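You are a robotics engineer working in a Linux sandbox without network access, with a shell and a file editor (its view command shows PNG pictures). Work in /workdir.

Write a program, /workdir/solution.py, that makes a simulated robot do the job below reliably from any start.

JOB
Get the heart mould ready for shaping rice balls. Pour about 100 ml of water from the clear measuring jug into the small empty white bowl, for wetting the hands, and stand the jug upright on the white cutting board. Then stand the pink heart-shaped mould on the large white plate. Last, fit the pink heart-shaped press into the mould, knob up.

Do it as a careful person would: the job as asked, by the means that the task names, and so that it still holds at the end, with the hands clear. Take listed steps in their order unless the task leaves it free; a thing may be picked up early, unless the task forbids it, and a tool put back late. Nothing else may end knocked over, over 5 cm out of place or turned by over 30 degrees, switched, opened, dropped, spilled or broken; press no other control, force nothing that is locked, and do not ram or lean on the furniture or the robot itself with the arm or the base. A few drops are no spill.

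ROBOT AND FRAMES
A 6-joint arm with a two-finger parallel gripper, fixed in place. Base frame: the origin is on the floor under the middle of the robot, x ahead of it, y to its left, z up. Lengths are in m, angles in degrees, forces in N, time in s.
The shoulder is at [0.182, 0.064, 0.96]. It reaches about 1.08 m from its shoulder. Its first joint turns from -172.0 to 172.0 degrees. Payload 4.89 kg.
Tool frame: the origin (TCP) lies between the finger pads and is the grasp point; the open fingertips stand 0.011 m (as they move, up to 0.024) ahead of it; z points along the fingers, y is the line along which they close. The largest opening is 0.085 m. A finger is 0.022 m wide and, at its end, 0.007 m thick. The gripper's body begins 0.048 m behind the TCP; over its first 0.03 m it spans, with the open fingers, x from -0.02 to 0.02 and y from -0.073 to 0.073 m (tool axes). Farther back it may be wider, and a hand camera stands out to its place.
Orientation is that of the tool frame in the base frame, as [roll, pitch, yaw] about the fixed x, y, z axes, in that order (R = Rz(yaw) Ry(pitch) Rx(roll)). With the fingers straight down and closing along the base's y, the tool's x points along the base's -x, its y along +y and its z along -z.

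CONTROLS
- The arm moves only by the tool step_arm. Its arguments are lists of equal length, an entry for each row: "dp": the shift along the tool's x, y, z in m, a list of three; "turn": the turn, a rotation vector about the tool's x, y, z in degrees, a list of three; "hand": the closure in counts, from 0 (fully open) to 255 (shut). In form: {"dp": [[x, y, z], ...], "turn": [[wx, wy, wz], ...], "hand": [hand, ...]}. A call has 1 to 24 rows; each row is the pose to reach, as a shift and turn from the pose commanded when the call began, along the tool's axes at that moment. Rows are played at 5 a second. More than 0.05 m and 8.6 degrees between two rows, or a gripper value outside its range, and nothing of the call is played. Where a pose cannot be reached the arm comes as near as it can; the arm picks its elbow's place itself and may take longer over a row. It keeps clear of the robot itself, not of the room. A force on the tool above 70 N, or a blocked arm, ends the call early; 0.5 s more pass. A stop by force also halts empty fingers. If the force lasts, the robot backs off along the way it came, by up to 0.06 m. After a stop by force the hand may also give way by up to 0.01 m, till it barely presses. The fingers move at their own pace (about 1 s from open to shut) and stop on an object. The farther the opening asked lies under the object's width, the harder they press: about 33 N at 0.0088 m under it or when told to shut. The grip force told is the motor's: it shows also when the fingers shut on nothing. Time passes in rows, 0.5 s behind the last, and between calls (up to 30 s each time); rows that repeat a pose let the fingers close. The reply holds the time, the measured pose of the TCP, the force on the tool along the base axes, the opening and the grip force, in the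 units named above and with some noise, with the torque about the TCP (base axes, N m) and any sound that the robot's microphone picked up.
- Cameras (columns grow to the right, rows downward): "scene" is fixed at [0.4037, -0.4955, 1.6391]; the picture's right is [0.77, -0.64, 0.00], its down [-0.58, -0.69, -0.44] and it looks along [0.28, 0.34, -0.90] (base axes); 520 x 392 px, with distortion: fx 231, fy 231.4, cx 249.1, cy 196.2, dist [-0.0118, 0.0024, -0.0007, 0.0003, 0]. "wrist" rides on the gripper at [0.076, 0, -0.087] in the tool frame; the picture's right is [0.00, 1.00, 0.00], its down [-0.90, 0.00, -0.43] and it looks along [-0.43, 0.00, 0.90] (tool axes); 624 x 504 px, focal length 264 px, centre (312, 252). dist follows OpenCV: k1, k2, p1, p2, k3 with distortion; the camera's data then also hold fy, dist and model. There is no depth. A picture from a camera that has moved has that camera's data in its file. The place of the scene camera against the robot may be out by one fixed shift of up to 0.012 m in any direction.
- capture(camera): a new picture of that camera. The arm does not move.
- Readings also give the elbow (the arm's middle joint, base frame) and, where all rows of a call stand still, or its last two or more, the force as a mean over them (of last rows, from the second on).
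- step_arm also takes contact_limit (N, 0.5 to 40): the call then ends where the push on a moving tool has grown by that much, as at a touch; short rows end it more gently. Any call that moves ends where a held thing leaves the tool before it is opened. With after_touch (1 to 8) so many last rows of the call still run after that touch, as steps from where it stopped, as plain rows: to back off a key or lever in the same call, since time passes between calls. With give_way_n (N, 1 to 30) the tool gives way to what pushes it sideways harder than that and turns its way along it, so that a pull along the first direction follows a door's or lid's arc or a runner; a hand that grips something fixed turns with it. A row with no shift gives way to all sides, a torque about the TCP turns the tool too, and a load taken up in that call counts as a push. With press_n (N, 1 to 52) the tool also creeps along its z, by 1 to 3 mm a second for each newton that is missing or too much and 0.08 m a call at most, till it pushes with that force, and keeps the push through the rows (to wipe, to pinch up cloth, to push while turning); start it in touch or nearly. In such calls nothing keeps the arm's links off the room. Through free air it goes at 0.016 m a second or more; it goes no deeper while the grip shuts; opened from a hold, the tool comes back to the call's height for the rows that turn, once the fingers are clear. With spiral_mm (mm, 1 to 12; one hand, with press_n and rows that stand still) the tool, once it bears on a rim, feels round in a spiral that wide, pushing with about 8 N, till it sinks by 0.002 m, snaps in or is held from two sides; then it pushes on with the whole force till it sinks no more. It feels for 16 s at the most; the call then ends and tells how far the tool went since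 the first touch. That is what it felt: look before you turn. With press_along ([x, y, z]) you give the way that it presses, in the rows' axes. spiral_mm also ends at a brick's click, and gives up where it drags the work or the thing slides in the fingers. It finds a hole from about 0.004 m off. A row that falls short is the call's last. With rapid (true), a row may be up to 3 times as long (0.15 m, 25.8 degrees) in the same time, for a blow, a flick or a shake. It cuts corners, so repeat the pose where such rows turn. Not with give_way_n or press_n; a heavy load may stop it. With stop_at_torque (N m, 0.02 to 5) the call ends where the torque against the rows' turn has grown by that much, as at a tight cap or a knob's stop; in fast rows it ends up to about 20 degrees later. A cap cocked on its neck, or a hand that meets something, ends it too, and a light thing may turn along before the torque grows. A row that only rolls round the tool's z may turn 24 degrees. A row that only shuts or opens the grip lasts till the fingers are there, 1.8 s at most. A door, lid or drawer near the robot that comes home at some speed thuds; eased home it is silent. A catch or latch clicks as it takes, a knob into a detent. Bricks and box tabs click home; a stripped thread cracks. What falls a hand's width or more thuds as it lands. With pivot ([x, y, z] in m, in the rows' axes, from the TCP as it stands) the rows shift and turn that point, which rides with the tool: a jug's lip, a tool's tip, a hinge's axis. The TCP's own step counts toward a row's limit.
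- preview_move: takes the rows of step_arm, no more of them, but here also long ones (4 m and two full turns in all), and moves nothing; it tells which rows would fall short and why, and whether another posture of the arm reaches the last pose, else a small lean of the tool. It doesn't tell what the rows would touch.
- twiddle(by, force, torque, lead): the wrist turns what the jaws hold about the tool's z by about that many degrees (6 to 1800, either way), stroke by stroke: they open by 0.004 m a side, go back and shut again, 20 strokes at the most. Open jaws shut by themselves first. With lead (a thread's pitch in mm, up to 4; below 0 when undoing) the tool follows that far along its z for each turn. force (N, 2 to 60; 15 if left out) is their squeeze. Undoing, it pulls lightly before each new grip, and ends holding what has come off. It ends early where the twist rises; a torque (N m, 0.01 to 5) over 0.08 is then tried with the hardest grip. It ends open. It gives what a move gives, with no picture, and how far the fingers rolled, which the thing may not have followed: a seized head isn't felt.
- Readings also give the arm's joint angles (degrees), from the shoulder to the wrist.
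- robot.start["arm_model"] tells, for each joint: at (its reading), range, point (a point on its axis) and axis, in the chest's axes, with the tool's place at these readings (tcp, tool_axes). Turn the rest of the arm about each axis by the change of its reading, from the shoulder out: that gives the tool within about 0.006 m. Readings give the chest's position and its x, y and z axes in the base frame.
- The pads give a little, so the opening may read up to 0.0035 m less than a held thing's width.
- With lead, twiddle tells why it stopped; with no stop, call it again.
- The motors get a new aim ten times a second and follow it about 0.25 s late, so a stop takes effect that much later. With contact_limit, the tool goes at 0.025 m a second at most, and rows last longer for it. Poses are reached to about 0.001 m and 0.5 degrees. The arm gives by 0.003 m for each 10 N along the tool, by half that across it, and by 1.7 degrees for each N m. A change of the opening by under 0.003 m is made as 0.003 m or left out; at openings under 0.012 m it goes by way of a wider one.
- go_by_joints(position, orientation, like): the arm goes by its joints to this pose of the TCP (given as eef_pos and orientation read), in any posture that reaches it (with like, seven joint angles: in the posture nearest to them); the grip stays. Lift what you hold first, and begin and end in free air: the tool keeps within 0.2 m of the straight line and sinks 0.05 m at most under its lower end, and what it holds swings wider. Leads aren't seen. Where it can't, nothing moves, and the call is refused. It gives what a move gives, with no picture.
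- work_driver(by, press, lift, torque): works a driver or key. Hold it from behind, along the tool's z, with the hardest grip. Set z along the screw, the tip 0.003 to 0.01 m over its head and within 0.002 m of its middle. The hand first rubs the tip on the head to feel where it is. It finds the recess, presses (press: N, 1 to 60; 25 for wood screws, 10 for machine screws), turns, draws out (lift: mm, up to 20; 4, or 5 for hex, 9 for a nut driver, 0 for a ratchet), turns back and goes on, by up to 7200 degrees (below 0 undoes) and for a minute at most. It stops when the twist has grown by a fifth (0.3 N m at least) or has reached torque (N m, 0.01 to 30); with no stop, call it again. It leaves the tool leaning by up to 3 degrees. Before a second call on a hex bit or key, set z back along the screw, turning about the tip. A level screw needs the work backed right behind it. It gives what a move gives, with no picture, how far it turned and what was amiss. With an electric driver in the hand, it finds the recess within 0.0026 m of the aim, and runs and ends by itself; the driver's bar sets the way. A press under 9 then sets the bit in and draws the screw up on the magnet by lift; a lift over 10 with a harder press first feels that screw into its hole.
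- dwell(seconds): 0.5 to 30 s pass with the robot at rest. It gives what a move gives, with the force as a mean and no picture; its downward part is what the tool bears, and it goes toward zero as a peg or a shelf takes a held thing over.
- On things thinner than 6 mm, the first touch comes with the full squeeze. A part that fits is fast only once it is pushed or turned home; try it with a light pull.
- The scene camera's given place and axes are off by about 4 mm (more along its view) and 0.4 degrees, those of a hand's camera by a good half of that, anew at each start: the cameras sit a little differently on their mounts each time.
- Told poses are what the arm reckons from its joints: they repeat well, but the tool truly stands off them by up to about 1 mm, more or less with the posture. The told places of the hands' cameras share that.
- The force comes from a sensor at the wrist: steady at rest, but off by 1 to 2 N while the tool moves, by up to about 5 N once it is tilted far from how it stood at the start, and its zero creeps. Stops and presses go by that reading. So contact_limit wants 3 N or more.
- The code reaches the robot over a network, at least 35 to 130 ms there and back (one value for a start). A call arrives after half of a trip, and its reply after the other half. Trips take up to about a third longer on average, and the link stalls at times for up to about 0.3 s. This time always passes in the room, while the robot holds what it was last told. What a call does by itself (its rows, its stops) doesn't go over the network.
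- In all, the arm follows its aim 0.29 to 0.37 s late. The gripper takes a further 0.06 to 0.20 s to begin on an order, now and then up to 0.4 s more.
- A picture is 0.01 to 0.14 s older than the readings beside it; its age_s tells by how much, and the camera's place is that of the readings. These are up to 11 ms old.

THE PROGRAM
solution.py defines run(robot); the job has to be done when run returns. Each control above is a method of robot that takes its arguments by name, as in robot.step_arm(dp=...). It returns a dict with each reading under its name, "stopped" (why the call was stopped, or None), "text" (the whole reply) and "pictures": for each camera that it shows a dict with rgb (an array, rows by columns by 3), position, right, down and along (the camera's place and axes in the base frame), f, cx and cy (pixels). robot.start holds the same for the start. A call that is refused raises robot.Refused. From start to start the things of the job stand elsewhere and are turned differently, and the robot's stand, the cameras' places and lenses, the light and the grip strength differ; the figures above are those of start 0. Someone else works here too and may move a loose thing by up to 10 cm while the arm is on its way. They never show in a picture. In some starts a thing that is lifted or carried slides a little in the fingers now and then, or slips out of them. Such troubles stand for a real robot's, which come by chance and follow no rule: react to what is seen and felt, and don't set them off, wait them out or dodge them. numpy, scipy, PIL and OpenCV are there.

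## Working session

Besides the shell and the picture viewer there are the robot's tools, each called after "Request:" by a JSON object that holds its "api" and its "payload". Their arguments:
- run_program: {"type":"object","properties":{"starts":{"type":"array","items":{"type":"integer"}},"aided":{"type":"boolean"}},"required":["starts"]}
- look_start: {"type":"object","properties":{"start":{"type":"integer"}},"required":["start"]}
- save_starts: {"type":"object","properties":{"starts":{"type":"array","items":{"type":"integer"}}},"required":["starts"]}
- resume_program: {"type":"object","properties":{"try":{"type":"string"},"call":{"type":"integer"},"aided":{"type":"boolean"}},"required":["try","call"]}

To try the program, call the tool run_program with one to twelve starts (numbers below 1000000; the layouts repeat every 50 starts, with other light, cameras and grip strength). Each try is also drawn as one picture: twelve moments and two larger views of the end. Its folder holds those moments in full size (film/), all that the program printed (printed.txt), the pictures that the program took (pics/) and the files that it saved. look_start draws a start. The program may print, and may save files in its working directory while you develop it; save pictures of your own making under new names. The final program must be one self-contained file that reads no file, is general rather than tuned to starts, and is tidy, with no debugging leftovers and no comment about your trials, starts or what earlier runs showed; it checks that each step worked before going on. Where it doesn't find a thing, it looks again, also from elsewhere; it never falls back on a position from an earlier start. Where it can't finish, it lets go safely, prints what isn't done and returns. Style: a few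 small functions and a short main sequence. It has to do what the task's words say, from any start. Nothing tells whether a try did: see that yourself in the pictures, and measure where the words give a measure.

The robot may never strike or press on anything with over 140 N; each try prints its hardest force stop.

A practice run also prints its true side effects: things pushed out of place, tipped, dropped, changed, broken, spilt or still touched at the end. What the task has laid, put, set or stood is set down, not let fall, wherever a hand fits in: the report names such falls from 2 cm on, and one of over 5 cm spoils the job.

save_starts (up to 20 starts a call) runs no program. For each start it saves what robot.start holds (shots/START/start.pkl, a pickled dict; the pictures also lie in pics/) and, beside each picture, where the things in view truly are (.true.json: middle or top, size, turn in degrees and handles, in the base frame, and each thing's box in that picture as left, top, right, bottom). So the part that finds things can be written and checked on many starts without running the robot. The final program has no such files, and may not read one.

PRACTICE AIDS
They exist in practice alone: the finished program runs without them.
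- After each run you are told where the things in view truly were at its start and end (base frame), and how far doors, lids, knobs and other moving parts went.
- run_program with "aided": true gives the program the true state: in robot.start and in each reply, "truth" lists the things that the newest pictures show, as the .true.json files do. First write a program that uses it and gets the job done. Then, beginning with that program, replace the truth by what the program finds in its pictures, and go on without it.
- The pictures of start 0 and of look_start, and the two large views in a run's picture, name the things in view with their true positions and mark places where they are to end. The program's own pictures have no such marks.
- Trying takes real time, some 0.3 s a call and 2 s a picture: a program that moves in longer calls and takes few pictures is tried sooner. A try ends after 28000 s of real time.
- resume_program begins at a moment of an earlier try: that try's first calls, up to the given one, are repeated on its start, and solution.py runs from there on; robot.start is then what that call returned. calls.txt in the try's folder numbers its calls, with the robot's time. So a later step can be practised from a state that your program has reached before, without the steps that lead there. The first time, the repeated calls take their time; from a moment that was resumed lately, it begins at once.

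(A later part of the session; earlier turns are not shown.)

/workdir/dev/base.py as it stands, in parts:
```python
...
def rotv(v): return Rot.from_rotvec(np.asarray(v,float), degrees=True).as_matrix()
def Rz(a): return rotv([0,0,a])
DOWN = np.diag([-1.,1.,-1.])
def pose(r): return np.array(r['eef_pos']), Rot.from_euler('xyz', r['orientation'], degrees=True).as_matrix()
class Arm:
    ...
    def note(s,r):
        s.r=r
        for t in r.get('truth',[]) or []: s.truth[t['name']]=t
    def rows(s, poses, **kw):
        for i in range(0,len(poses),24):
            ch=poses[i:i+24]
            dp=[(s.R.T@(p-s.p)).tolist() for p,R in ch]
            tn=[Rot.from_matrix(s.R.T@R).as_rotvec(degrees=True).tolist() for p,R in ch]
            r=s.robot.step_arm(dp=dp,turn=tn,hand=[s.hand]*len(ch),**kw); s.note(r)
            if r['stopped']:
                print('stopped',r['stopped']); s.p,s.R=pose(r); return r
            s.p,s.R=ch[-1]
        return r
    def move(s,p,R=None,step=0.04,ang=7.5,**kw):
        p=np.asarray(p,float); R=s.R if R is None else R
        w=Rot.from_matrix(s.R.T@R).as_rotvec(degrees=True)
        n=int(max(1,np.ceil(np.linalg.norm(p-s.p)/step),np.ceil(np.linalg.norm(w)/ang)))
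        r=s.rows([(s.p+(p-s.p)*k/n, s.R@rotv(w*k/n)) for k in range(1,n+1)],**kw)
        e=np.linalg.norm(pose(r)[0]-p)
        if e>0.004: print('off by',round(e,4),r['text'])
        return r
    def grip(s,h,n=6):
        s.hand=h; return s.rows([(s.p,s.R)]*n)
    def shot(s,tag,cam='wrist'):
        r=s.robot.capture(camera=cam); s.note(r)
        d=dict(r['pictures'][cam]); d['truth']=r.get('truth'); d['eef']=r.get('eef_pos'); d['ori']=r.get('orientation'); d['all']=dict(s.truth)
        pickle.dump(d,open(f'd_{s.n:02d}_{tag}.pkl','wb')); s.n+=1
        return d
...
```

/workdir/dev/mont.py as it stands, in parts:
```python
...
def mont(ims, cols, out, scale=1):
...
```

```bash
cd /workdir; ls runs/004_start0 runs/004_start0/pics; head -c 6000 runs/004_start0/printed.txt | tail -c 4700; cat > dev/sh.py <<'E'
import sys,pickle,cv2
sys.path.insert(0,'dev'); from mont import mont
out=sys.argv[1]; cols=int(sys.argv[2]); sc=float(sys.argv[3]); crop=[int(x) for x in sys.argv[4].split(',')]
mont([pickle.load(open(f,'rb'))['rgb'][crop[1]:crop[3],crop[0]:crop[2],::-1].copy() for f in sys.argv[5:]],cols,out,sc)
E
python3 dev/sh.py view/a.png 2 2 112,0,512,360 runs/004_start0/d_0[0-3]*.pkl;python3 dev/sh.py view/b.png 3 1.5 132,0,492,340 runs/004_start0/d_0[4-9]*.pkl runs/004_start0/d_1*.pkl
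```

```text
runs/004_start0:
calls.txt
d_00_jug.pkl
d_01_jug.pkl
d_02_jugside.pkl
d_03_jugside.pkl
d_04_bowl.pkl
d_05_bowlside.pkl
d_06_mould.pkl
d_07_mouldside.pkl
d_08_press.pkl
d_09_pressside.pkl
d_10_plate.pkl
film
film.png
pics
printed.txt
solution.py

runs/004_start0/pics:
000_scene.json
000_scene.png
000_wrist.json
000_wrist.png
002_wrist.json
002_wrist.png
005_wrist.json
005_wrist.png
009_wrist.json
009_wrist.png
014_wrist.json
014_wrist.png
017_wrist.json
017_wrist.png
024_wrist.json
024_wrist.png
027_wrist.json
027_wrist.png
033_wrist.json
033_wrist.png
037_wrist.json
037_wrist.png
043_wrist.json
043_wrist.png
046_wrist.json
046_wrist.png
054_wrist.json
054_wrist.png
t_top_z': [0.9, 0.936]}, 'serving plate': {'name': 'serving plate', 'top': [0.737, -0.406, 0.906], 'size': [0.117, 0.117], 'yaw': 159.0}, 'heart rice press': {'name': 'heart rice press', 'centre': [0.545, 0.167, 0.928], 'size': [0.074, 0.066, 0.056], 'yaw': -91.0, 'tilt': 0, 'foot_top_z': [0.9, 0.956]}, 'heart mould': {'name': 'heart mould', 'top': [0.591, 0.056, 0.9], 'size': [0.033, 0.033], 'yaw': -153.0}}
dict_keys(['stopped', 'text', 't', 'eef_pos', 'orientation', 'wrist_force', 'ft_torque', 'finger_gap', 'grasp_force', 'joint angles', 'elbow', "joints allow a turn about the tool's z of", 'chest position', 'chest axes', 'truth', 'pictures']) dict_keys([])
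t: 1.2
eef_pos: [0.3733, -0.2142, 1.2845]
orientation: [-180.0, -0.2, 179.9]
wrist_force: [-0.5, 0.3, 0.5]
ft_torque: [-0.04, -0.08, 0.03]
finger_gap: 0.0853
grasp_force: 0.0
joint angles: [-54.9, -14.2, 0.0, 81.0, 66.7, 90.2, -54.8]
elbow: [0.0061, 0.0891, 1.3721]
joints allow a turn about the tool's z of: [230.0, -120.0]
chest position: [-0.0001, -0.0001, 0.96]
chest axes: [[1.0, 0.0, 0.0], [0.0, 1.0, 0.0], [0.0, 0.0, 1.0]]
dict_keys(['stopped', 'text', 'taken', 'truth', 'pictures']) taken
off by 0.0686 t: 52.4
eef_pos: [0.7113, -0.3424, 1.2481]
orientation: [-179.8, 0.2, -179.9]
wrist_force: [0.0, 0.4, 0.1]
ft_torque: [-0.06, 0.01, 0.02]
finger_gap: 0.0853
grasp_force: 0.1
joint angles: [-38.2, 49.1, 0.0, 1.1, 50.5, 90.0, -38.4]
elbow: [0.317, -0.1931, 1.238]
out of reach, approached as far as the arm can: row 15 (row 15: joint 3 at its end (1 is at the shoulder); short by 0.03 m and 0.0 degrees)
joints allow a turn about the tool's z of: [210.0, -130.0]
chest position: [-0.0001, -0.0001, 0.96]
chest axes: [[1.0, -0.0001, 0.0], [0.0001, 1.0, 0.0], [0.0, 0.0, 1.0]]
off by 0.0678 t: 54.3
eef_pos: [0.7719, -0.3429, 1.0556]
orientation: [-179.9, -9.8, -180.0]
wrist_force: [0.8, 1.0, -0.3]
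ft_torque: [-0.12, 0.09, 0.04]
finger_gap: 0.0853
grasp_force: 0.1
joint angles: [-33.8, 52.1, 0.0, 25.0, 69.0, 95.5, -33.4]
elbow: [0.3431, -0.181, 1.2211]
joints allow a turn about the tool's z of: [200.0, -140.0]
chest position: [-0.0, -0.0001, 0.96]
chest axes: [[1.0, 0.0, 0.0], [0.0, 1.0, 0.0], [0.0, 0.0, 1.0]]
t: 56.6
eef_pos: [0.772, -0.3428, 1.0555]
orientation: [-179.9, -9.8, -180.0]
wrist_force: [0.7, 0.5, 0.0]
mean force: [0.67, 0.7, -0.01]
ft_torque: [-0.06, 0.09, 0.04]
finger_gap: 0.0853
grasp_force: 0.2
joint angles: [-33.8, 52.0, 0.0, 25.2, 69.1, 95.5, -33.4]
elbow: [0.3421, -0.1801, 1.2209]
chest position: [-0.0001, -0.0001, 0.96]
chest axes: [[1.0, 0.0, 0.0], [0.0, 1.0, 0.0], [0.0, 0.0, 1.0]] [0.7, 0.5, 0.0]
t: 58.2
eef_pos: [0.772, -0.3428, 1.0555]
orientation: [-179.9, -9.8, -180.0]
wrist_force: [0.7, 0.6, 0.0]
mean force: [0.64, 0.65, 0.0]
ft_torque: [-0.07, 0.08, 0.04]
finger_gap: 0.0853
grasp_force: 0.1
joint angles: [-33.8, 52.0, 0.0, 25.2, 69.1, 95.5, -33.4]
elbow: [0.3421, -0.1801, 1.2209]
chest position: [-0.0001, -0.0001, 0.96]
chest axes: [[1.0, 0.0, 0.0], [0.0, 1.0, 0.0], [0.0, 0.0, 1.0]] [0.7, 0.6, 0.0]
t: 60.7
eef_pos: [0.772, -0.3428, 1.0555]
orientation: [-179.9, -9.8, -180.0]
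wrist_force: [0.5, 0.7, -0.1]
mean force: [0.63, 0.66, 0.03]
ft_torque: [-0.09, 0.06, 0.04]
finger_gap: 0.0853
grasp_force: 0.1
joint angles: [-33.8, 52.0, 0.0, 25.2, 69.1, 95.5, -33.4]
elbow: [0.3421, -0.1801, 1.2209]
chest position: [-0.0001, -0.0001, 0.96]
chest axes: [[1.0, 0.0, 0.0], [0.0, 1.0, 0.0], [0.0, 0.0, 1.0]] [0.5, 0.7, -0.1]
t: 65.3
eef_pos: [0.772, -0.3428, 1.0555]
orientation: [-179.9, -9.8, -180.0]
wrist_force: [0.5, 0.7, -0.1]
mean force: [0.63, 0.69, 0.04]
ft_torque: [-0.08, 0.05, 0.05]
finger_gap: 0.0853
grasp_force: 0.1
joint angles: [-33.8, 52.0, 0.0, 25.2, 69.1, 95.5, -33.4]
elbow: [0.3421, -0.1801, 1.2209]
chest position: [-0.0001, -0.0001, 0.96]
chest axes: [[1.0, 0.0, 0.0], [0.0, 1.0, 0.0], [0.0, 0.0, 1.0]] [0.5, 0.7, -0.1]
t: 73.9
eef_pos: [0.772, -0.3428, 1.0555]
orientation: [-179.9, -9.8, -180.0]
wrist_force: [0.7, 0.5, 0.1]
mean force: [0.62, 0.62, 0.02]
ft_torque: [-0.05, 0.08, 0.04]
finger_gap: 0.0853
grasp_force: 0.0
joint angles: [-33.8, 52.0, 0.0, 25.2, 69.1, 95.5, -33.4]
elbow: [0.3421, -0.1801, 1.2209]
chest position: [-0.0001, -0.0001, 0.96]
chest axes: [[1.0, 0.0, 0.0], [0.0, 1.0, 0.0], [0.0, 0.0, 1.0]] [0.7, 0.5, 0.1]
t: 82.5
eef_pos: [0.772, -0.3428, 1.0555]
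orientation: [-179.9, -9.8, -180.0]
wrist_force: [0.4, 0.7, -0.2]
mean force: [0.59, 0.58, 0.01]
ft_torque: [-0.08, 0.04, 0.05]
finger_gap: 0.0853
grasp_force: 0.0
joint angles: [-33.8, 52.0, 0.0, 25.2, 69.1, 95.5, -33.4]
elbow: [0.3421, -0.1801, 1.2209]
chest position: [-0.0001, -0.0001, 0.96]
chest axes: [[1.0, 0.0, 0.0], [0.0, 1.0, 0.0], [0.0, 0.0, 1.0]] [0.4, 0.7, -0.2]
```

View /workdir/view/a.png

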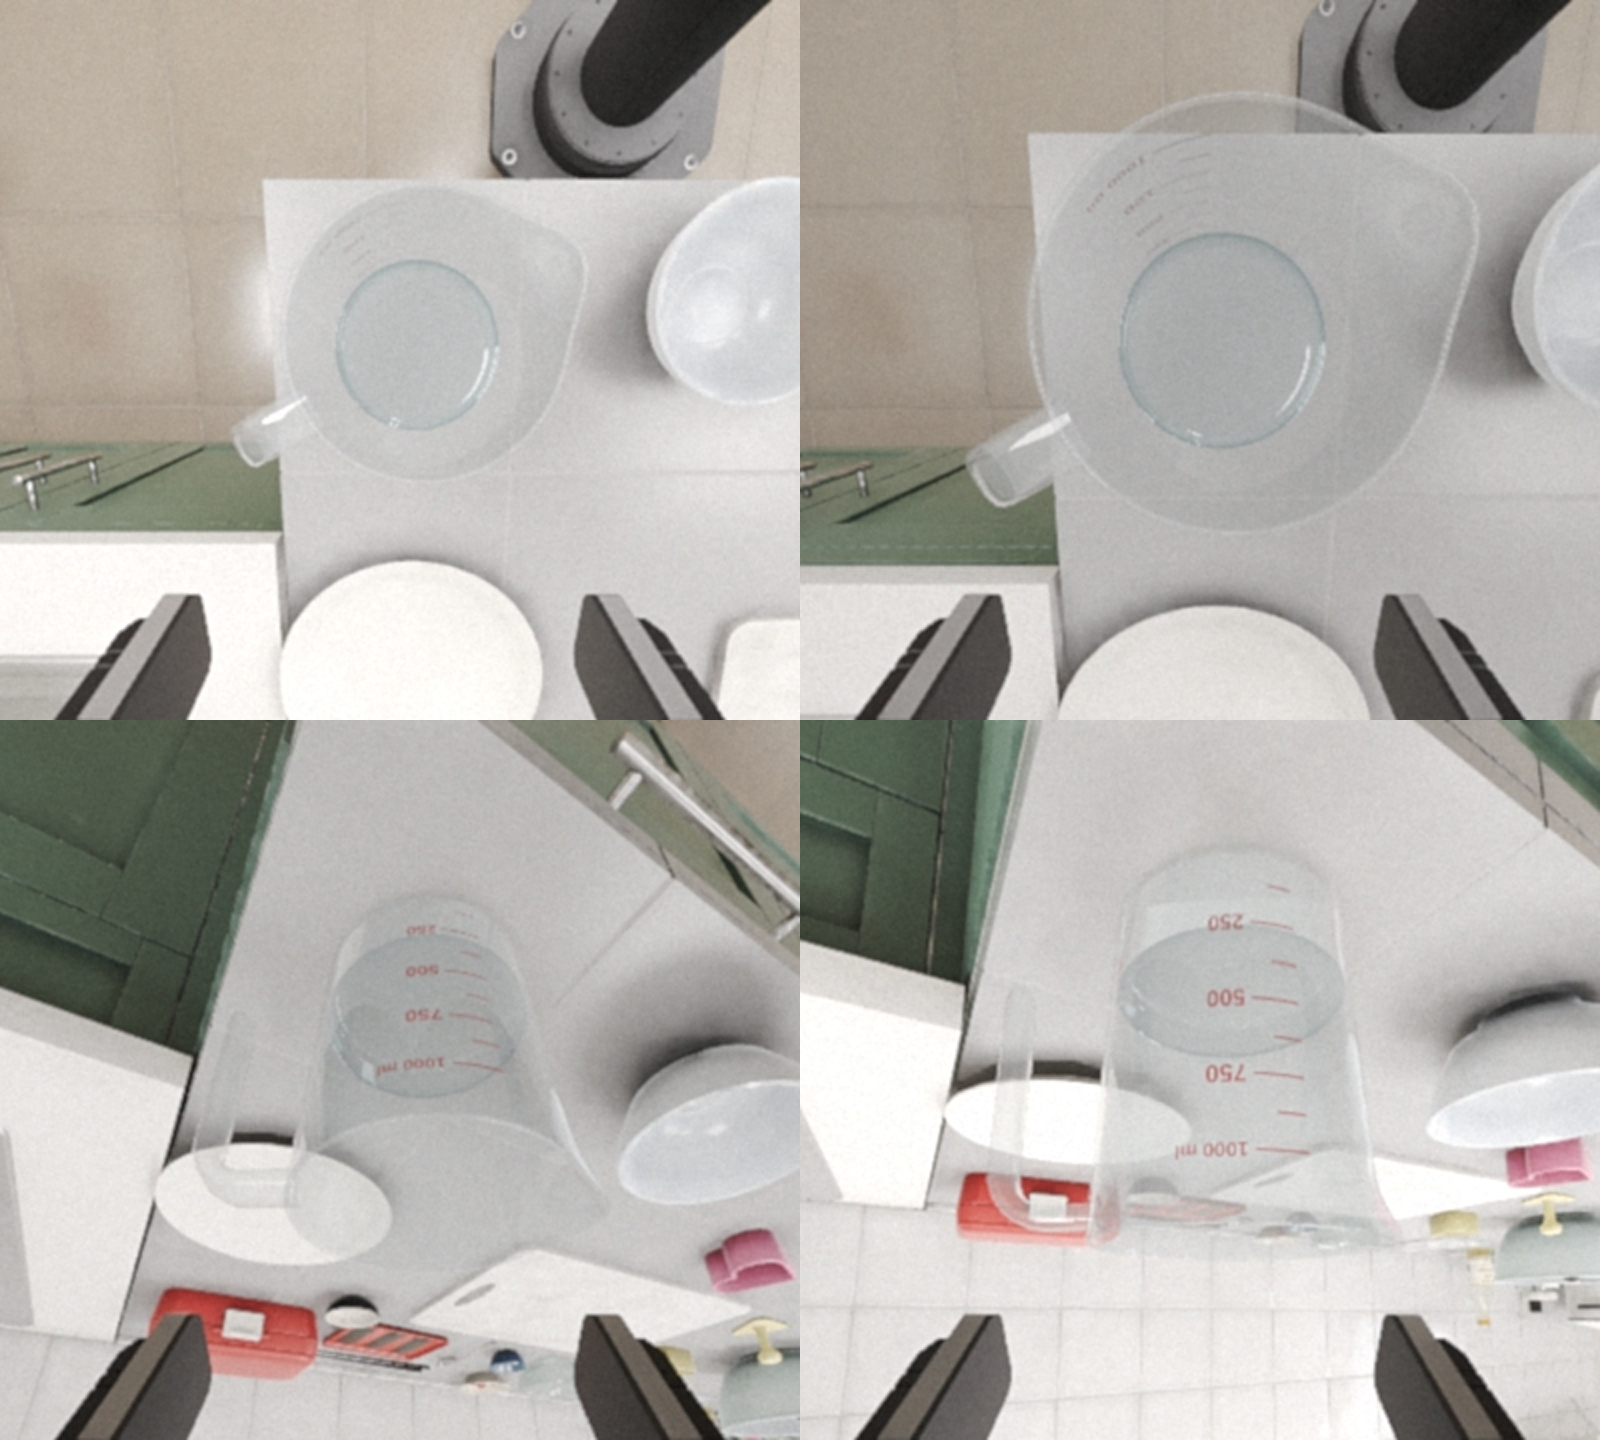

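View /workdir/view/b.png

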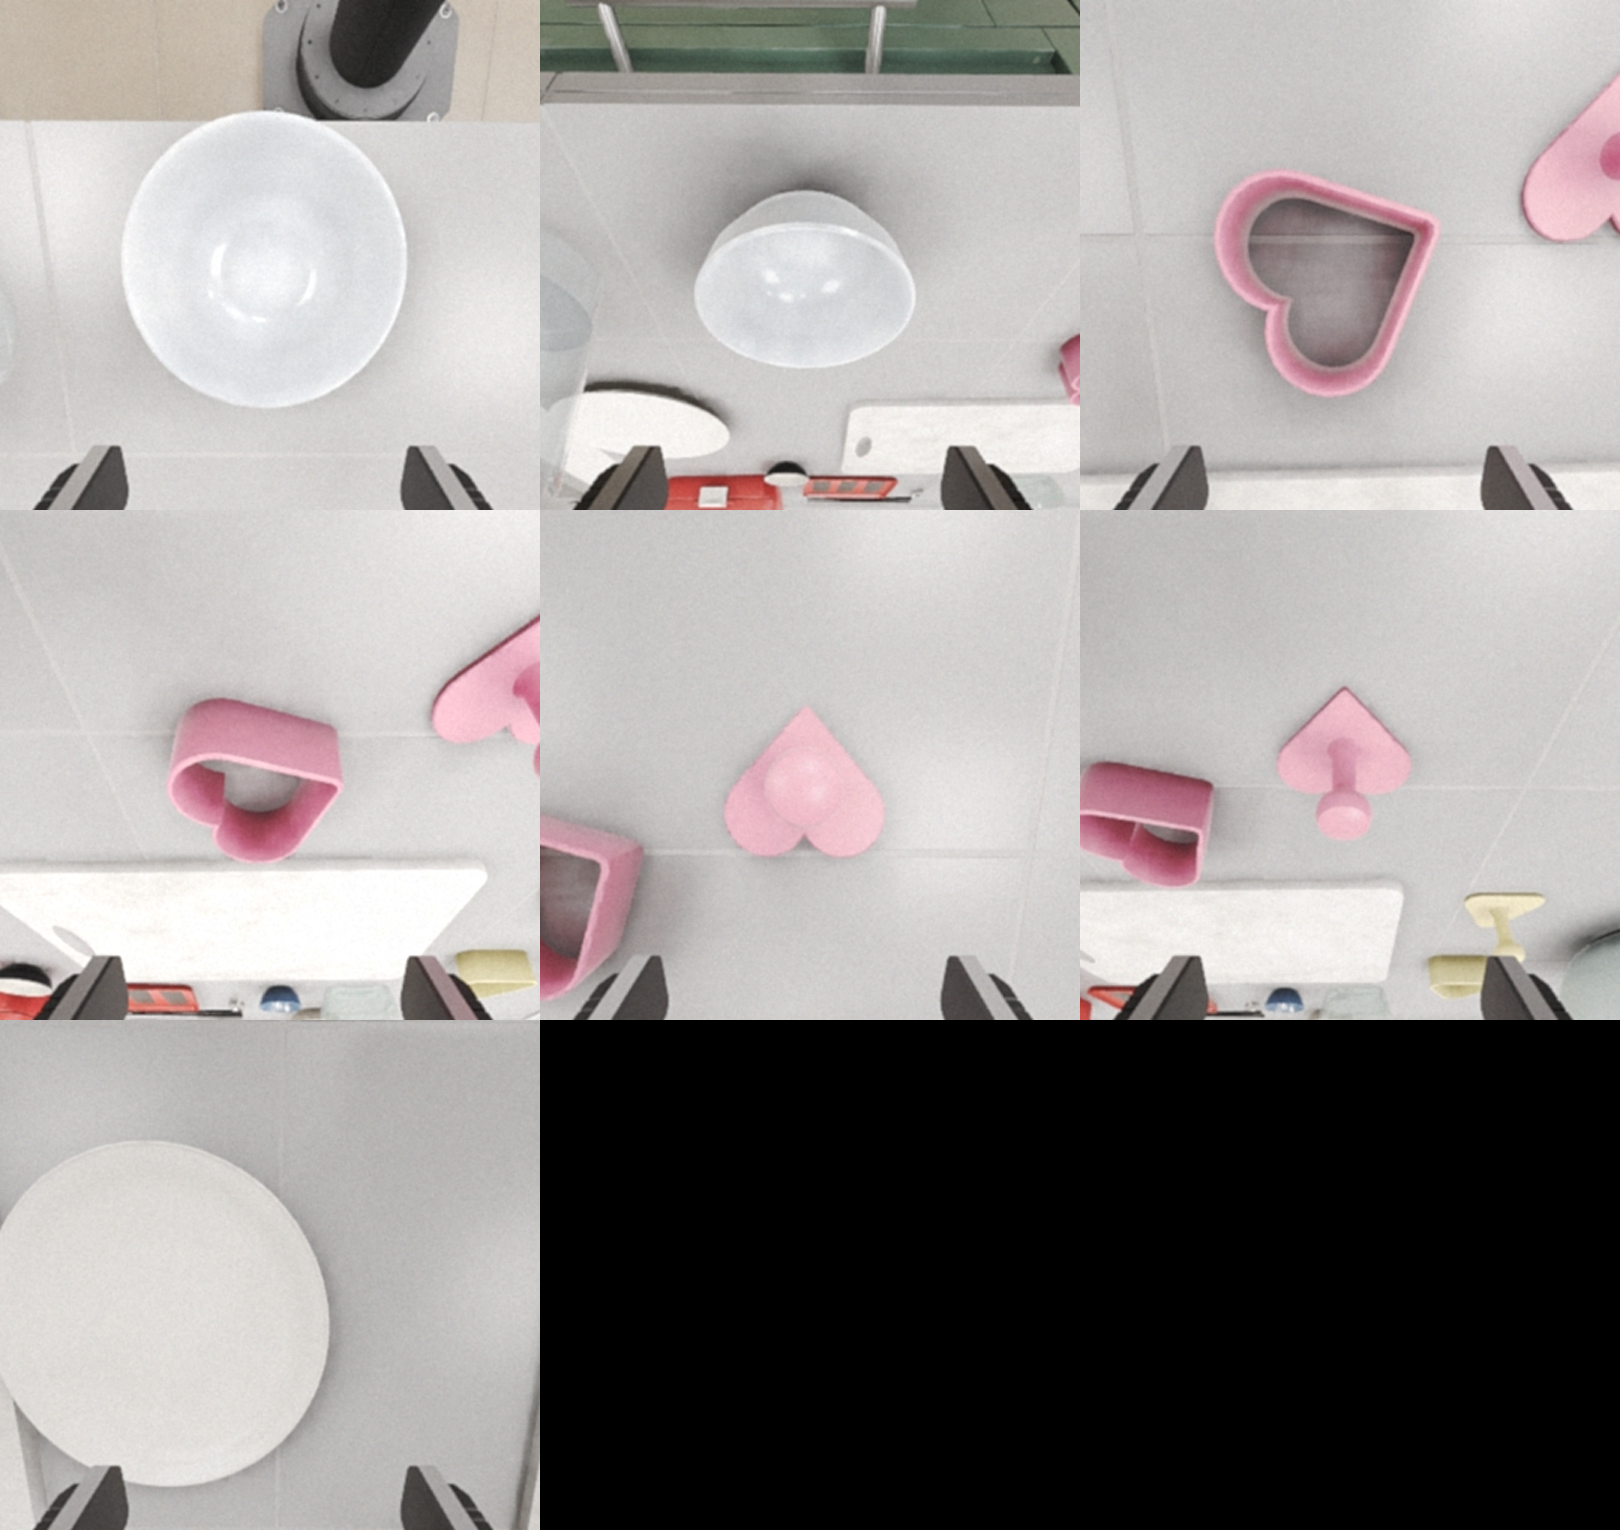

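```bash
cd /workdir; cat > dev/geo.py <<'E'
import numpy as np, cv2, pickle
def load(f): return pickle.load(open(f,'rb'))
def project(c,P):
    d=np.asarray(P,float)-c['position']
    z=d@c['along']; x=d@c['right']/z; y=d@c['down']/z
    if 'dist' in c and c['dist'] is not None:
        k1,k2,p1,p2,k3=c['dist']; r=x*x+y*y; g=1+k1*r+k2*r*r+k3*r**3
        x,y=x*g+2*p1*x*y+p2*(r+2*x*x), y*g+p1*(r+2*y*y)+2*p2*x*y
    return np.stack([c['cx']+c['f']*x,c['cy']+c.get('fy',c['f'])*y],-1)
def rect(c,o,u,v,ur,vr,res,grid=0.01,enh=True):
    us=np.arange(ur[0],ur[1],res); vs=np.arange(vr[1],vr[0],-res)
    P=np.asarray(o)+us[None,:,None]*np.asarray(u)+vs[:,None,None]*np.asarray(v)
    uv=project(c,P).astype(np.float32)-0.5
    im=cv2.remap(c['rgb'][:,:,::-1].copy(),uv[...,0],uv[...,1],cv2.INTER_CUBIC)
    if enh:
        f=im.astype(np.float32); f=cv2.GaussianBlur(f,(0,0),1.5); im=np.clip((f-cv2.GaussianBlur(f,(0,0),15))*5+128+(f-160)*0.4,0,255).astype(np.uint8)
    if grid:
        for a in np.arange(np.ceil(ur[0]/grid)*grid,ur[1],grid):
            for b in np.arange(np.ceil(vr[0]/grid)*grid,vr[1],grid):
                z=abs(a)<1e-6 or abs(b)<1e-6
                cv2.circle(im,(int(round((a-ur[0])/res)),int(round((vr[1]-b)/res))),2 if z else 1,(0,0,255) if z else (255,0,0),-1)
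    return im
E
python3 - <<'E'
import sys; sys.path.insert(0,'dev')
from geo import *; from mont import mont
R='runs/004_start0/'
y=np.radians(-61); u=np.array([np.cos(y),np.sin(y),0]); v=np.array([-u[1],u[0],0]); z=np.array([0,0,1.])
o=np.array([0.499,-0.417,0])
ims=[rect(load(R+'d_01_jug.pkl'),o+z*1.045,u,v,(-.1,.1),(-.08,.08),0.00025),
rect(load(R+'d_00_jug.pkl'),o+z*1.045,u,v,(-.1,.1),(-.08,.08),0.00025),
rect(load(R+'d_02_jugside.pkl'),o+z*.9,u,z,(-.1,.1),(-.005,.155),0.00025),
rect(load(R+'d_03_jugside.pkl'),o+z*.9,u,z,(-.1,.1),(-.005,.155),0.00025)]
mont(ims,2,'view/a.png')
E
```

```text
(no output)
```

View /workdir/view/a.png

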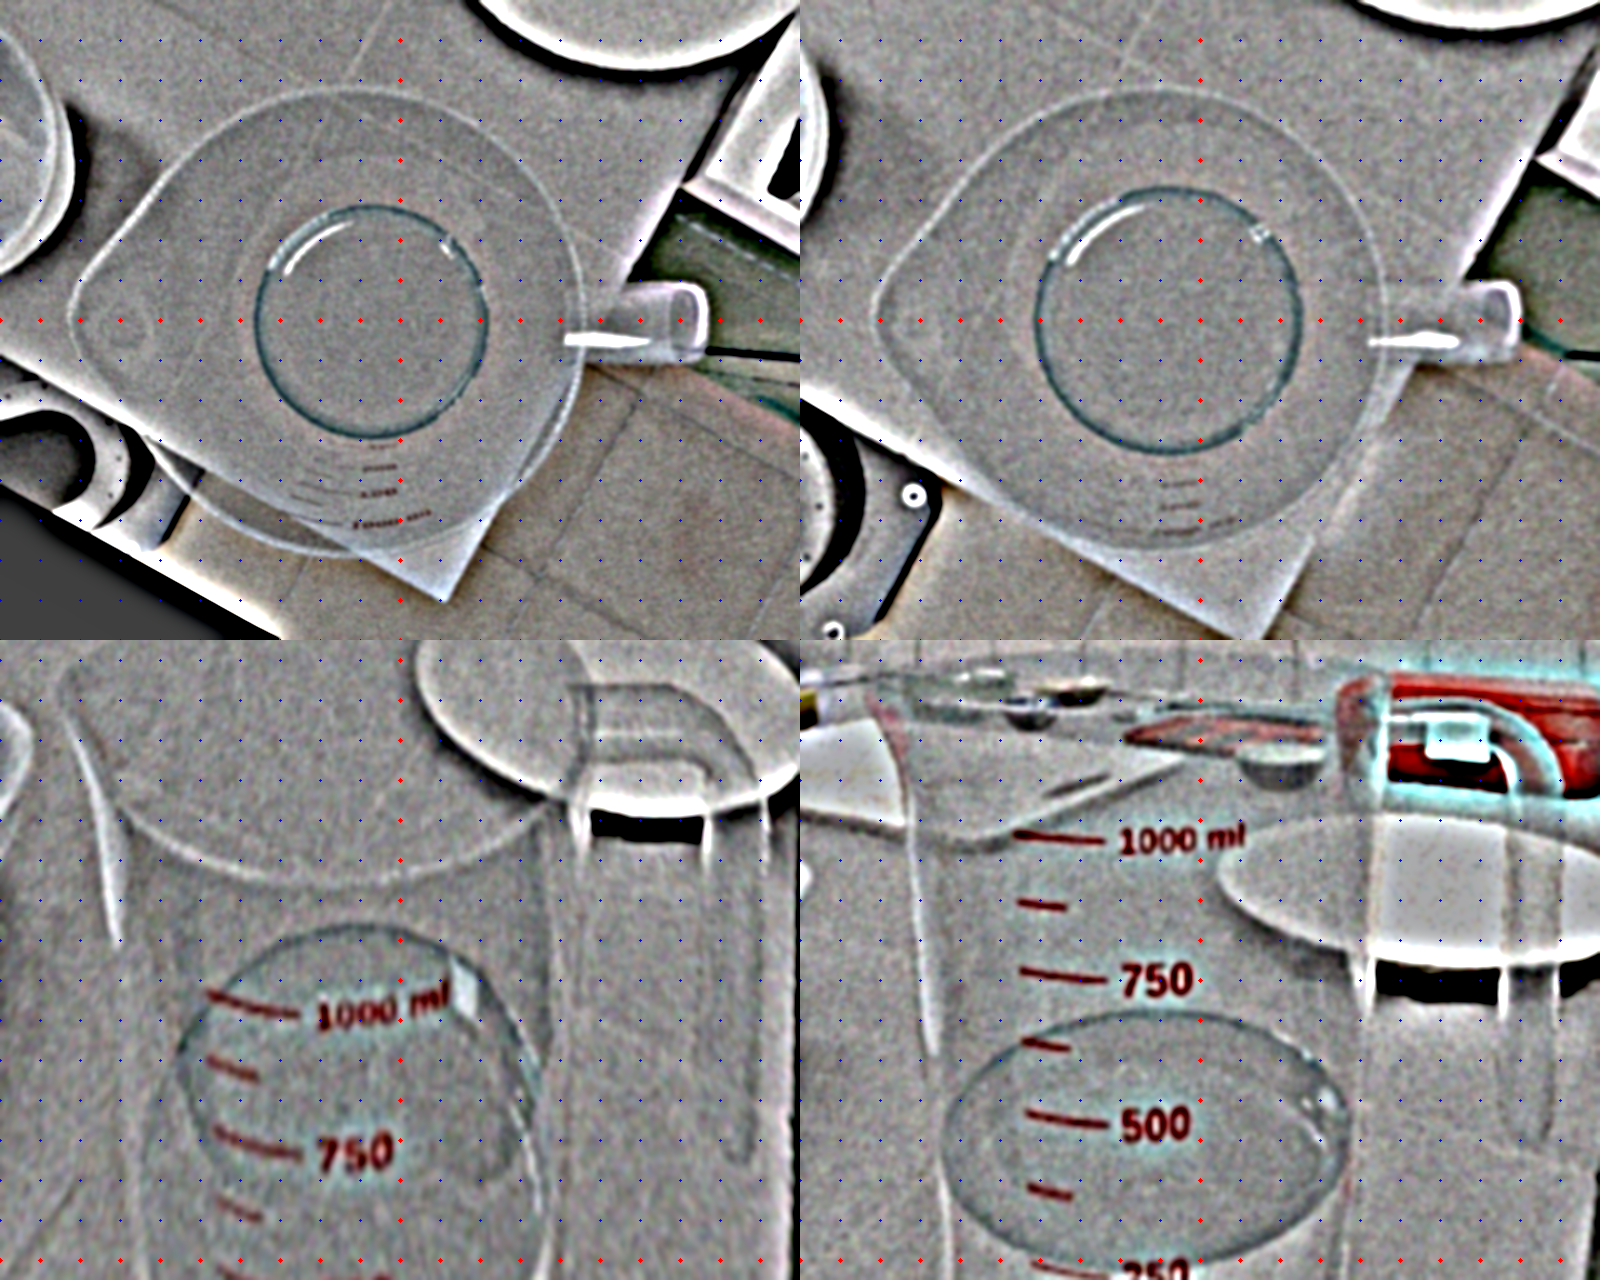

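```bash
cd /workdir; python3 - <<'E'
import re
s=open('dev/base.py').read()
s=s.replace("""            s.p,s.R=ch[-1]
""","""            s.p,s.R=ch[-1]
            if 'out of reach' in r['text']:
                print(r['text']); s.p,s.R=pose(r); return r
""")
s+='''    def weigh(s,t=2):
        r=s.robot.dwell(seconds=t); s.note(r)
        return np.array(r['mean force'])
'''
open('dev/base.py','w').write(s)
E
cat > dev/e2.py <<'E'
def jugstate(a,tag):
    a.shot(tag,'scene'); t=a.truth['measuring jug']; print(tag,{k:v for k,v in t.items() if k!='box'}, a.r.get('finger_gap'))
def run(robot):
    a=Arm(robot); T=dict(a.truth)
    j=T['measuring jug']; y=j['yaw']; u=Rz(y)[:,0]; ax=np.array(j['centre'])-0.011*u; ax[2]=0.9
    R=Rz((y+360)%360-180)@DOWN
    g=ax+0.092*u+[0,0,0.108]
    a.hand=100
    a.move(g+[0,0,0.12],R); print(a.r['text'])
    a.move(g+[0,0,0.06]); a.shot('above'); f0=a.weigh(); print('f0',f0,a.r['ft_torque'])
    a.move(g,step=0.01,contact_limit=6); a.shot('at')
    a.grip(255,8); print(a.r['text']); a.shot('shut')
    a.move(g+[0,0,0.02],step=0.004); print(a.r['text']); jugstate(a,'lift')
    a.move(g+[0,0,0.06],step=0.01); print('f1',a.weigh(),a.r['ft_torque']); jugstate(a,'lift'); a.shot('lift')
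    print('f1',a.weigh(10),a.r['ft_torque']); jugstate(a,'lift')
    b=np.array(T['small rice bowl']['centre']); b[2]=0.961
    lip=R.T@(ax-0.072*u+[0,0,0.145]-g)
    R0=Rz(90)@DOWN
    d=np.array([0,1.,0])
    def P(th):
        Rr=R0@rotv([0,-th,0]); h=np.interp(th,[0,30,50,70],[0.16,0.10,0.045,0.035])
        return b-0.015*d+[0,0,h]-Rr@lip,Rr
    a.move(g+[0,0,0.09],step=0.01)
    a.move(*P(0),step=0.015,ang=4); a.shot('over'); jugstate(a,'over')
    print('up',a.weigh(4),a.r['t'])
    last=0
    for th in [10,20,30,40,45,48,50,52,54,56,58,60,62,64,66,68,70]:
        a.rows([P(x) for x in np.linspace(last,th,int(np.ceil((th-last)/1))+1)[1:]]); last=th
        f=a.weigh(2); f2=a.weigh(2); print(th,f,f2,a.r['ft_torque'],a.r['t'],[l for l in a.r['text'].split('\\n') if 'sound' in l or 'hear' in l])
        if th in(50,60,70): jugstate(a,'tilt'); a.shot('tilt')
    for th in [60,50,40,20,0]:
        a.rows([P(x) for x in np.linspace(last,th,int(np.ceil((last-th)/2))+1)[1:]]); last=th
        f=a.weigh(2); f2=a.weigh(2); print(th,f,f2,a.r['ft_torque'],a.r['t'])
    jugstate(a,'end'); print(a.r['text']); print(a.truth)
E
cat dev/base.py dev/e2.py > solution.py; python3 -c "
import numpy as np
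from scipy.spatial.transform import Rotation as Rot
exec(open('dev/base.py').read())
R=Rz(90)@DOWN@rotv([0,-60,0]); print(R.round(2))"
```

```text
[[-0.   -1.    0.  ]
 [-0.5   0.    0.87]
 [-0.87  0.   -0.5 ]]
```

```bash
cd /workdir; sed -i 's/rotv(\[0,-th,0\])/rotv([0,th,0])/; s/R=Rz((y+360)%360-180)@DOWN/R=Rz(116)@DOWN/' dev/e2.py; cat dev/base.py dev/e2.py > solution.py
```

```text
(no output)
```

Request:
{"api": "run_program", "payload": {"starts": [0], "aided": true}}

```text
start 0: the program ran to its end; ended at 191 s after 94 calls; force stops 0; side effects: jug tipped; spilled 234 ml or g; jug is still touched; something was spilt; picture: runs/005_start0/film.png
truly, at the start (base frame, m): measuring jug middle [0.499, -0.417, 0.972], turned -61.0 degrees; small rice bowl middle [0.465, -0.213, 0.93], turned -102.0 degrees; board top [0.815, 0.03, 0.911], turned -89.0 degrees; heart rice mould middle [0.591, 0.057, 0.918], turned -153.0 degrees; serving plate top [0.737, -0.406, 0.906], turned 159.0 degrees; heart rice press middle [0.545, 0.167, 0.928], turned -91.0 degrees; heart mould top [0.591, 0.056, 0.9], turned -153.0 degrees
truly, at the end (base frame, m): measuring jug middle [0.48, -0.377, 0.985], turned -101.0 degrees; small rice bowl middle [0.465, -0.213, 0.93], turned -102.0 degrees; board top [0.815, 0.03, 0.911], turned -89.0 degrees; heart rice mould middle [0.591, 0.057, 0.918], turned -153.0 degrees; serving plate top [0.737, -0.406, 0.906], turned 159.0 degrees; heart rice press middle [0.545, 0.167, 0.928], turned -91.0 degrees; heart mould top [0.591, 0.056, 0.9], turned -153.0 degrees; serving plate middle [0.737, -0.406, 0.91], turned 159.0 degrees; right unit drawer middle [0.627, -0.25, 0.78], slid to 0.0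 (shut 0.0, open 0.475)
truly, parts that move: right unit drawer slides from 0 (shut) to 475 (open) mm: 0 at the start, 0 to 0 on the way, 0 at the end
 -0.42, 1.058], 'size': [0.173, 0.12, 0.145], 'yaw': 97.0, 'tilt': 127, 'foot_top_z': [0.942, 1.175], 'handles': [[0.474, -0.366, 1.118]]} None
62 [-1.98 -3.33 -3.26] [-2.01 -3.31 -3.26] [0.15, -0.09, 0.26] 129.2 []
64 [-2.1  -3.42 -3.76] [-2.09 -3.38 -3.75] [0.11, -0.09, 0.26] 135.5 []
66 [-2.   -3.64 -3.53] [-2.   -3.64 -3.48] [0.09, -0.06, 0.24] 141.8 []
68 [-1.99 -3.77 -3.34] [-1.92 -3.79 -3.29] [0.12, -0.03, 0.24] 148.1 []
70 [-1.75 -3.89 -3.68] [-1.75 -3.91 -3.66] [0.09, -0.03, 0.22] 154.3 []
tilt {'name': 'measuring jug', 'centre': [0.48, -0.407, 1.085], 'size': [0.173, 0.12, 0.145], 'yaw': 96.0, 'tilt': 137, 'foot_top_z': [0.971, 1.2], 'handles': [[0.474, -0.343, 1.135]]} None
60 [-1.96 -2.9  -3.13] [-1.92 -2.86 -3.15] [0.16, -0.05, 0.22] 161.4
50 [-1.98 -2.47 -2.61] [-1.97 -2.48 -2.6 ] [0.25, -0.14, 0.21] 168.3
40 [-1.45 -1.92 -2.39] [-1.46 -1.97 -2.41] [0.24, -0.11, 0.12] 175.2
20 [-0.57 -0.64 -1.23] [-0.59 -0.63 -1.22] [0.15, -0.1, 0.05] 183.1
0 [-0.47 -0.06  3.28] [-0.49  0.04  3.34] [-0.2, -0.15, 0.01] 191.0
end {'name': 'measuring jug', 'centre': [0.48, -0.377, 0.985], 'size': [0.173, 0.12, 0.145], 'yaw': -101.0, 'tilt': 69, 'foot_top_z': [0.875, 1.095], 'handles': [[0.474, -0.398, 1.063]]} None
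taken
{'measuring jug': {'name': 'measuring jug', 'centre': [0.48, -0.377, 0.985], 'size': [0.173, 0.12, 0.145], 'yaw': -101.0, 'tilt': 69, 'foot_top_z': [0.875, 1.095], 'handles': [[0.474, -0.398, 1.063]]}, 'small rice bowl': {'name': 'small rice bowl', 'centre': [0.465, -0.213, 0.93], 'size': [0.118, 0.115, 0.061], 'yaw': -102.0, 'tilt': 0, 'foot_top_z': [0.9, 0.961]}, 'board': {'name': 'board', 'top': [0.815, 0.03, 0.911], 'size': [0.35, 0.234], 'yaw': -89.0}, 'heart rice mould': {'name': 'heart rice mould', 'centre': [0.591, 0.057, 0.918], 'size': [0.082, 0.075, 0.036], 'yaw': -153.0, 'tilt': 0, 'foot_top_z': [0.9, 0.936]}, 'serving plate': {'name': 'serving plate', 'centre': [0.737, -0.406, 0.91], 'size': [0.2, 0.197, 0.02], 'yaw': 159.0, 'tilt': 0, 'foot_top_z': [0.9, 0.92]}, 'heart rice press': {'name': 'heart rice press', 'centre': [0.545, 0.167, 0.928], 'size': [0.074, 0.066, 0.056], 'yaw': -91.0, 'tilt': 0, 'foot_top_z': [0.9, 0.956]}, 'heart mould': {'name': 'heart mould', 'top': [0.591, 0.056, 0.9], 'size': [0.033, 0.033], 'yaw': -153.0}, 'right unit drawer': {'name': 'right unit drawer', 'centre': [0.627, -0.25, 0.78], 'handles': [[0.382, -0.25, 0.797]], 'moves': 'slides', 'axis': [-1.0, 0.0, 0.0], 'now': 0.0, 'shut_open': [0.0, 0.475]}}
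```

```bash
cd /workdir; head -c 4500 runs/005_start0/printed.txt | grep -v -E '^(chest|elbow)' | cut -c1-220; python3 dev/sh.py view/a.png 4 0.7 0,0,624,504 runs/005_start0/d_0[0-7]*.pkl
```

```text
t: 4.1
eef_pos: [0.5383, -0.4877, 1.1275]
orientation: [-179.9, -0.1, -64.0]
wrist_force: [-0.3, 0.0, -0.3]
ft_torque: [-0.01, -0.05, 0.01]
finger_gap: 0.0525
grasp_force: 0.0
joint angles: [-56.9, 24.8, 0.0, 61.8, 86.6, 89.9, -172.9]
joints allow a turn about the tool's z of: [340.0, 0.0]
f0 [-0.17  0.02  0.27] [0.02, -0.05, 0.02]
t: 14.0
eef_pos: [0.5384, -0.4876, 1.0082]
orientation: [-180.0, 0.0, -64.0]
wrist_force: [-0.2, -0.1, 0.1]
mean force: [-0.23, 0.1, 0.34]
ft_torque: [-0.05, -0.07, 0.01]
finger_gap: 0.022
grasp_force: 32.6
joint angles: [-56.9, 26.3, 0.0, 77.1, 103.4, 90.0, -172.9]
joints allow a turn about the tool's z of: [340.0, 0.0]
t: 16.1
eef_pos: [0.5382, -0.4873, 1.0275]
orientation: [-180.0, -0.1, -64.0]
wrist_force: [-0.6, 0.4, -2.7]
ft_torque: [-0.05, -0.06, 0.01]
finger_gap: 0.022
grasp_force: 32.9
joint angles: [-56.9, 25.7, 0.0, 75.2, 101.0, 90.0, -172.9]
joints allow a turn about the tool's z of: [340.0, 0.0]
lift {'name': 'measuring jug', 'centre': [0.502, -0.419, 0.981], 'size': [0.173, 0.12, 0.145], 'yaw': -62.0, 'tilt': 8, 'foot_top_z': [0.896, 1.065], 'handles': [[0.539, -0.488, 0.999]]} None
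f1 [ 0.05  0.24 -2.7 ] [-0.14, -0.09, 0.01]
lift {'name': 'measuring jug', 'centre': [0.511, -0.43, 0.994], 'size': [0.173, 0.12, 0.145], 'yaw': -64.0, 'tilt': 29, 'foot_top_z': [0.888, 1.1], 'handles': [[0.54, -0.49, 1.04]]} None
f1 [ 0.03  0.43 -2.89] [-0.1, -0.02, 0.01]
lift {'name': 'measuring jug', 'centre': [0.511, -0.43, 0.994], 'size': [0.173, 0.12, 0.145], 'yaw': -64.0, 'tilt': 29, 'foot_top_z': [0.888, 1.1], 'handles': [[0.54, -0.49, 1.04]]} None
over {'name': 'measuring jug', 'centre': [0.482, -0.375, 0.986], 'size': [0.173, 0.12, 0.145], 'yaw': -103.0, 'tilt': 68, 'foot_top_z': [0.873, 1.098], 'handles': [[0.475, -0.398, 1.063]]} None
up [1.96 0.15 3.73] 39.9
10 [-0.42  0.07 -2.37] [-0.39  0.06 -2.22] [-0.02, -0.05, 0.02] 47.7 []
20 [-1.06 -0.77 -1.76] [-1.04 -0.8  -1.69] [0.13, -0.12, 0.04] 55.6 []
30 [-1.07 -1.7  -2.06] [-1.07 -1.67 -2.03] [0.26, -0.11, 0.04] 63.5 []
40 [-1.32 -2.53 -1.99] [-1.31 -2.55 -1.98] [0.36, -0.1, 0.12] 71.3 []
45 [-1.96 -2.75 -2.1 ] [-2.   -2.78 -2.13] [0.32, -0.16, 0.21] 78.2 []
48 [-1.67 -3.14 -2.38] [-1.73 -3.17 -2.38] [0.31, -0.11, 0.18] 84.8 []
50 [-1.69 -3.23 -2.43] [-1.71 -3.18 -2.49] [0.31, -0.1, 0.16] 91.1 []
tilt {'name': 'measuring jug', 'centre': [0.48, -0.427, 1.03], 'size': [0.173, 0.12, 0.145], 'yaw': 99.0, 'tilt': 118, 'foot_top_z': [0.916, 1.143], 'handles': [[0.473, -0.384, 1.097]]} None
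52 [-1.66 -3.34 -2.66] [-1.65 -3.31 -2.67] [0.28, -0.1, 0.19] 97.5 []
54 [-1.56 -3.   -3.1 ] [-1.56 -3.03 -3.14] [0.21, -0.06, 0.14] 103.8 []
56 [-1.75 -3.48 -2.99] [-1.74 -3.47 -2.97] [0.24, -0.09, 0.2] 110.0 []
58 [-1.58 -3.62 -3.24] [-1.57 -3.62 -3.23] [0.24, -0.09, 0.19] 116.3 []
60 [-1.91 -3.48 -3.32] [-1.94 -3.46 -3.31] [0.19, -0.09, 0.24] 122.6 []
tilt {'name': 'measuring jug', 'centre': [0.48, -0.42, 1.058], 'size': [0.173, 0.12, 0.145], 'yaw': 97.0, 'tilt': 127, 'foot_top_z': [0.942, 1.175], 'handles': [[0.474, -0.366, 1.118]]} None
62 [-1.98 -3.33 -3.26] [-2.01 -3.31 -3.26] [0.15, -0.09, 0.26] 129.2 []
64 [-2.1  -3.42 -3.76] [-2.09 -3.38 -3.75] [0.11, -0.09, 0.26] 135.5 []
66 [-2.   -3.64 -3.53] [-2.   -3.64 -3.48] [0.09, -0.06, 0.24] 141.8 []
68 [-1.99 -3.77 -3.34] [-1.92 -3.79 -3.29] [0.12, -0.03, 0.24] 148.1 []
70 [-1.75 -3.89 -3.68] [-1.75 -3.91 -3.66] [0.09, -0.03, 0.22] 154.3 []
tilt {'name': 'measuring jug', 'centre': [0.48, -0.407, 1.085], 'size': [0.173, 0.12, 0.145], 'yaw': 96.0, 'tilt': 137, 'foot_top_z': [0.971, 1.2], 'handles': [[0.474, -0.343, 1.135]]} None
60 [-1.96 -2.9  -3.13] [-1.92 -2.86 -3.15] [0.16, -0.05, 0.22] 161.4
50 [-1.98 -2.47 -2.61] [-1.97 -2.48 -2.6 ] [0.25, -0.14, 0.21] 168.3
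40 [-1.45 -1.92 -2.39] [-1.46 -1.97 -2.41] [0.24, -0.11, 0.12] 175.2
20 [-0.57 -0.64 -1.23] [-0.59 -0.63 -1.22] [0.15, -0.1, 0.05] 183.1
0 [-0.47 -0.06  3.28] [-0.49  0.04  3.34] [-0.2, -0.15, 0.01] 191.0
end {'name': 'measuring jug', 'centre': [0.48, -0.377, 0.985], 'size': [0.173, 0.12, 0.145], 'yaw': -101.0, 'tilt': 69, 'foot_top_z': [0.87
```

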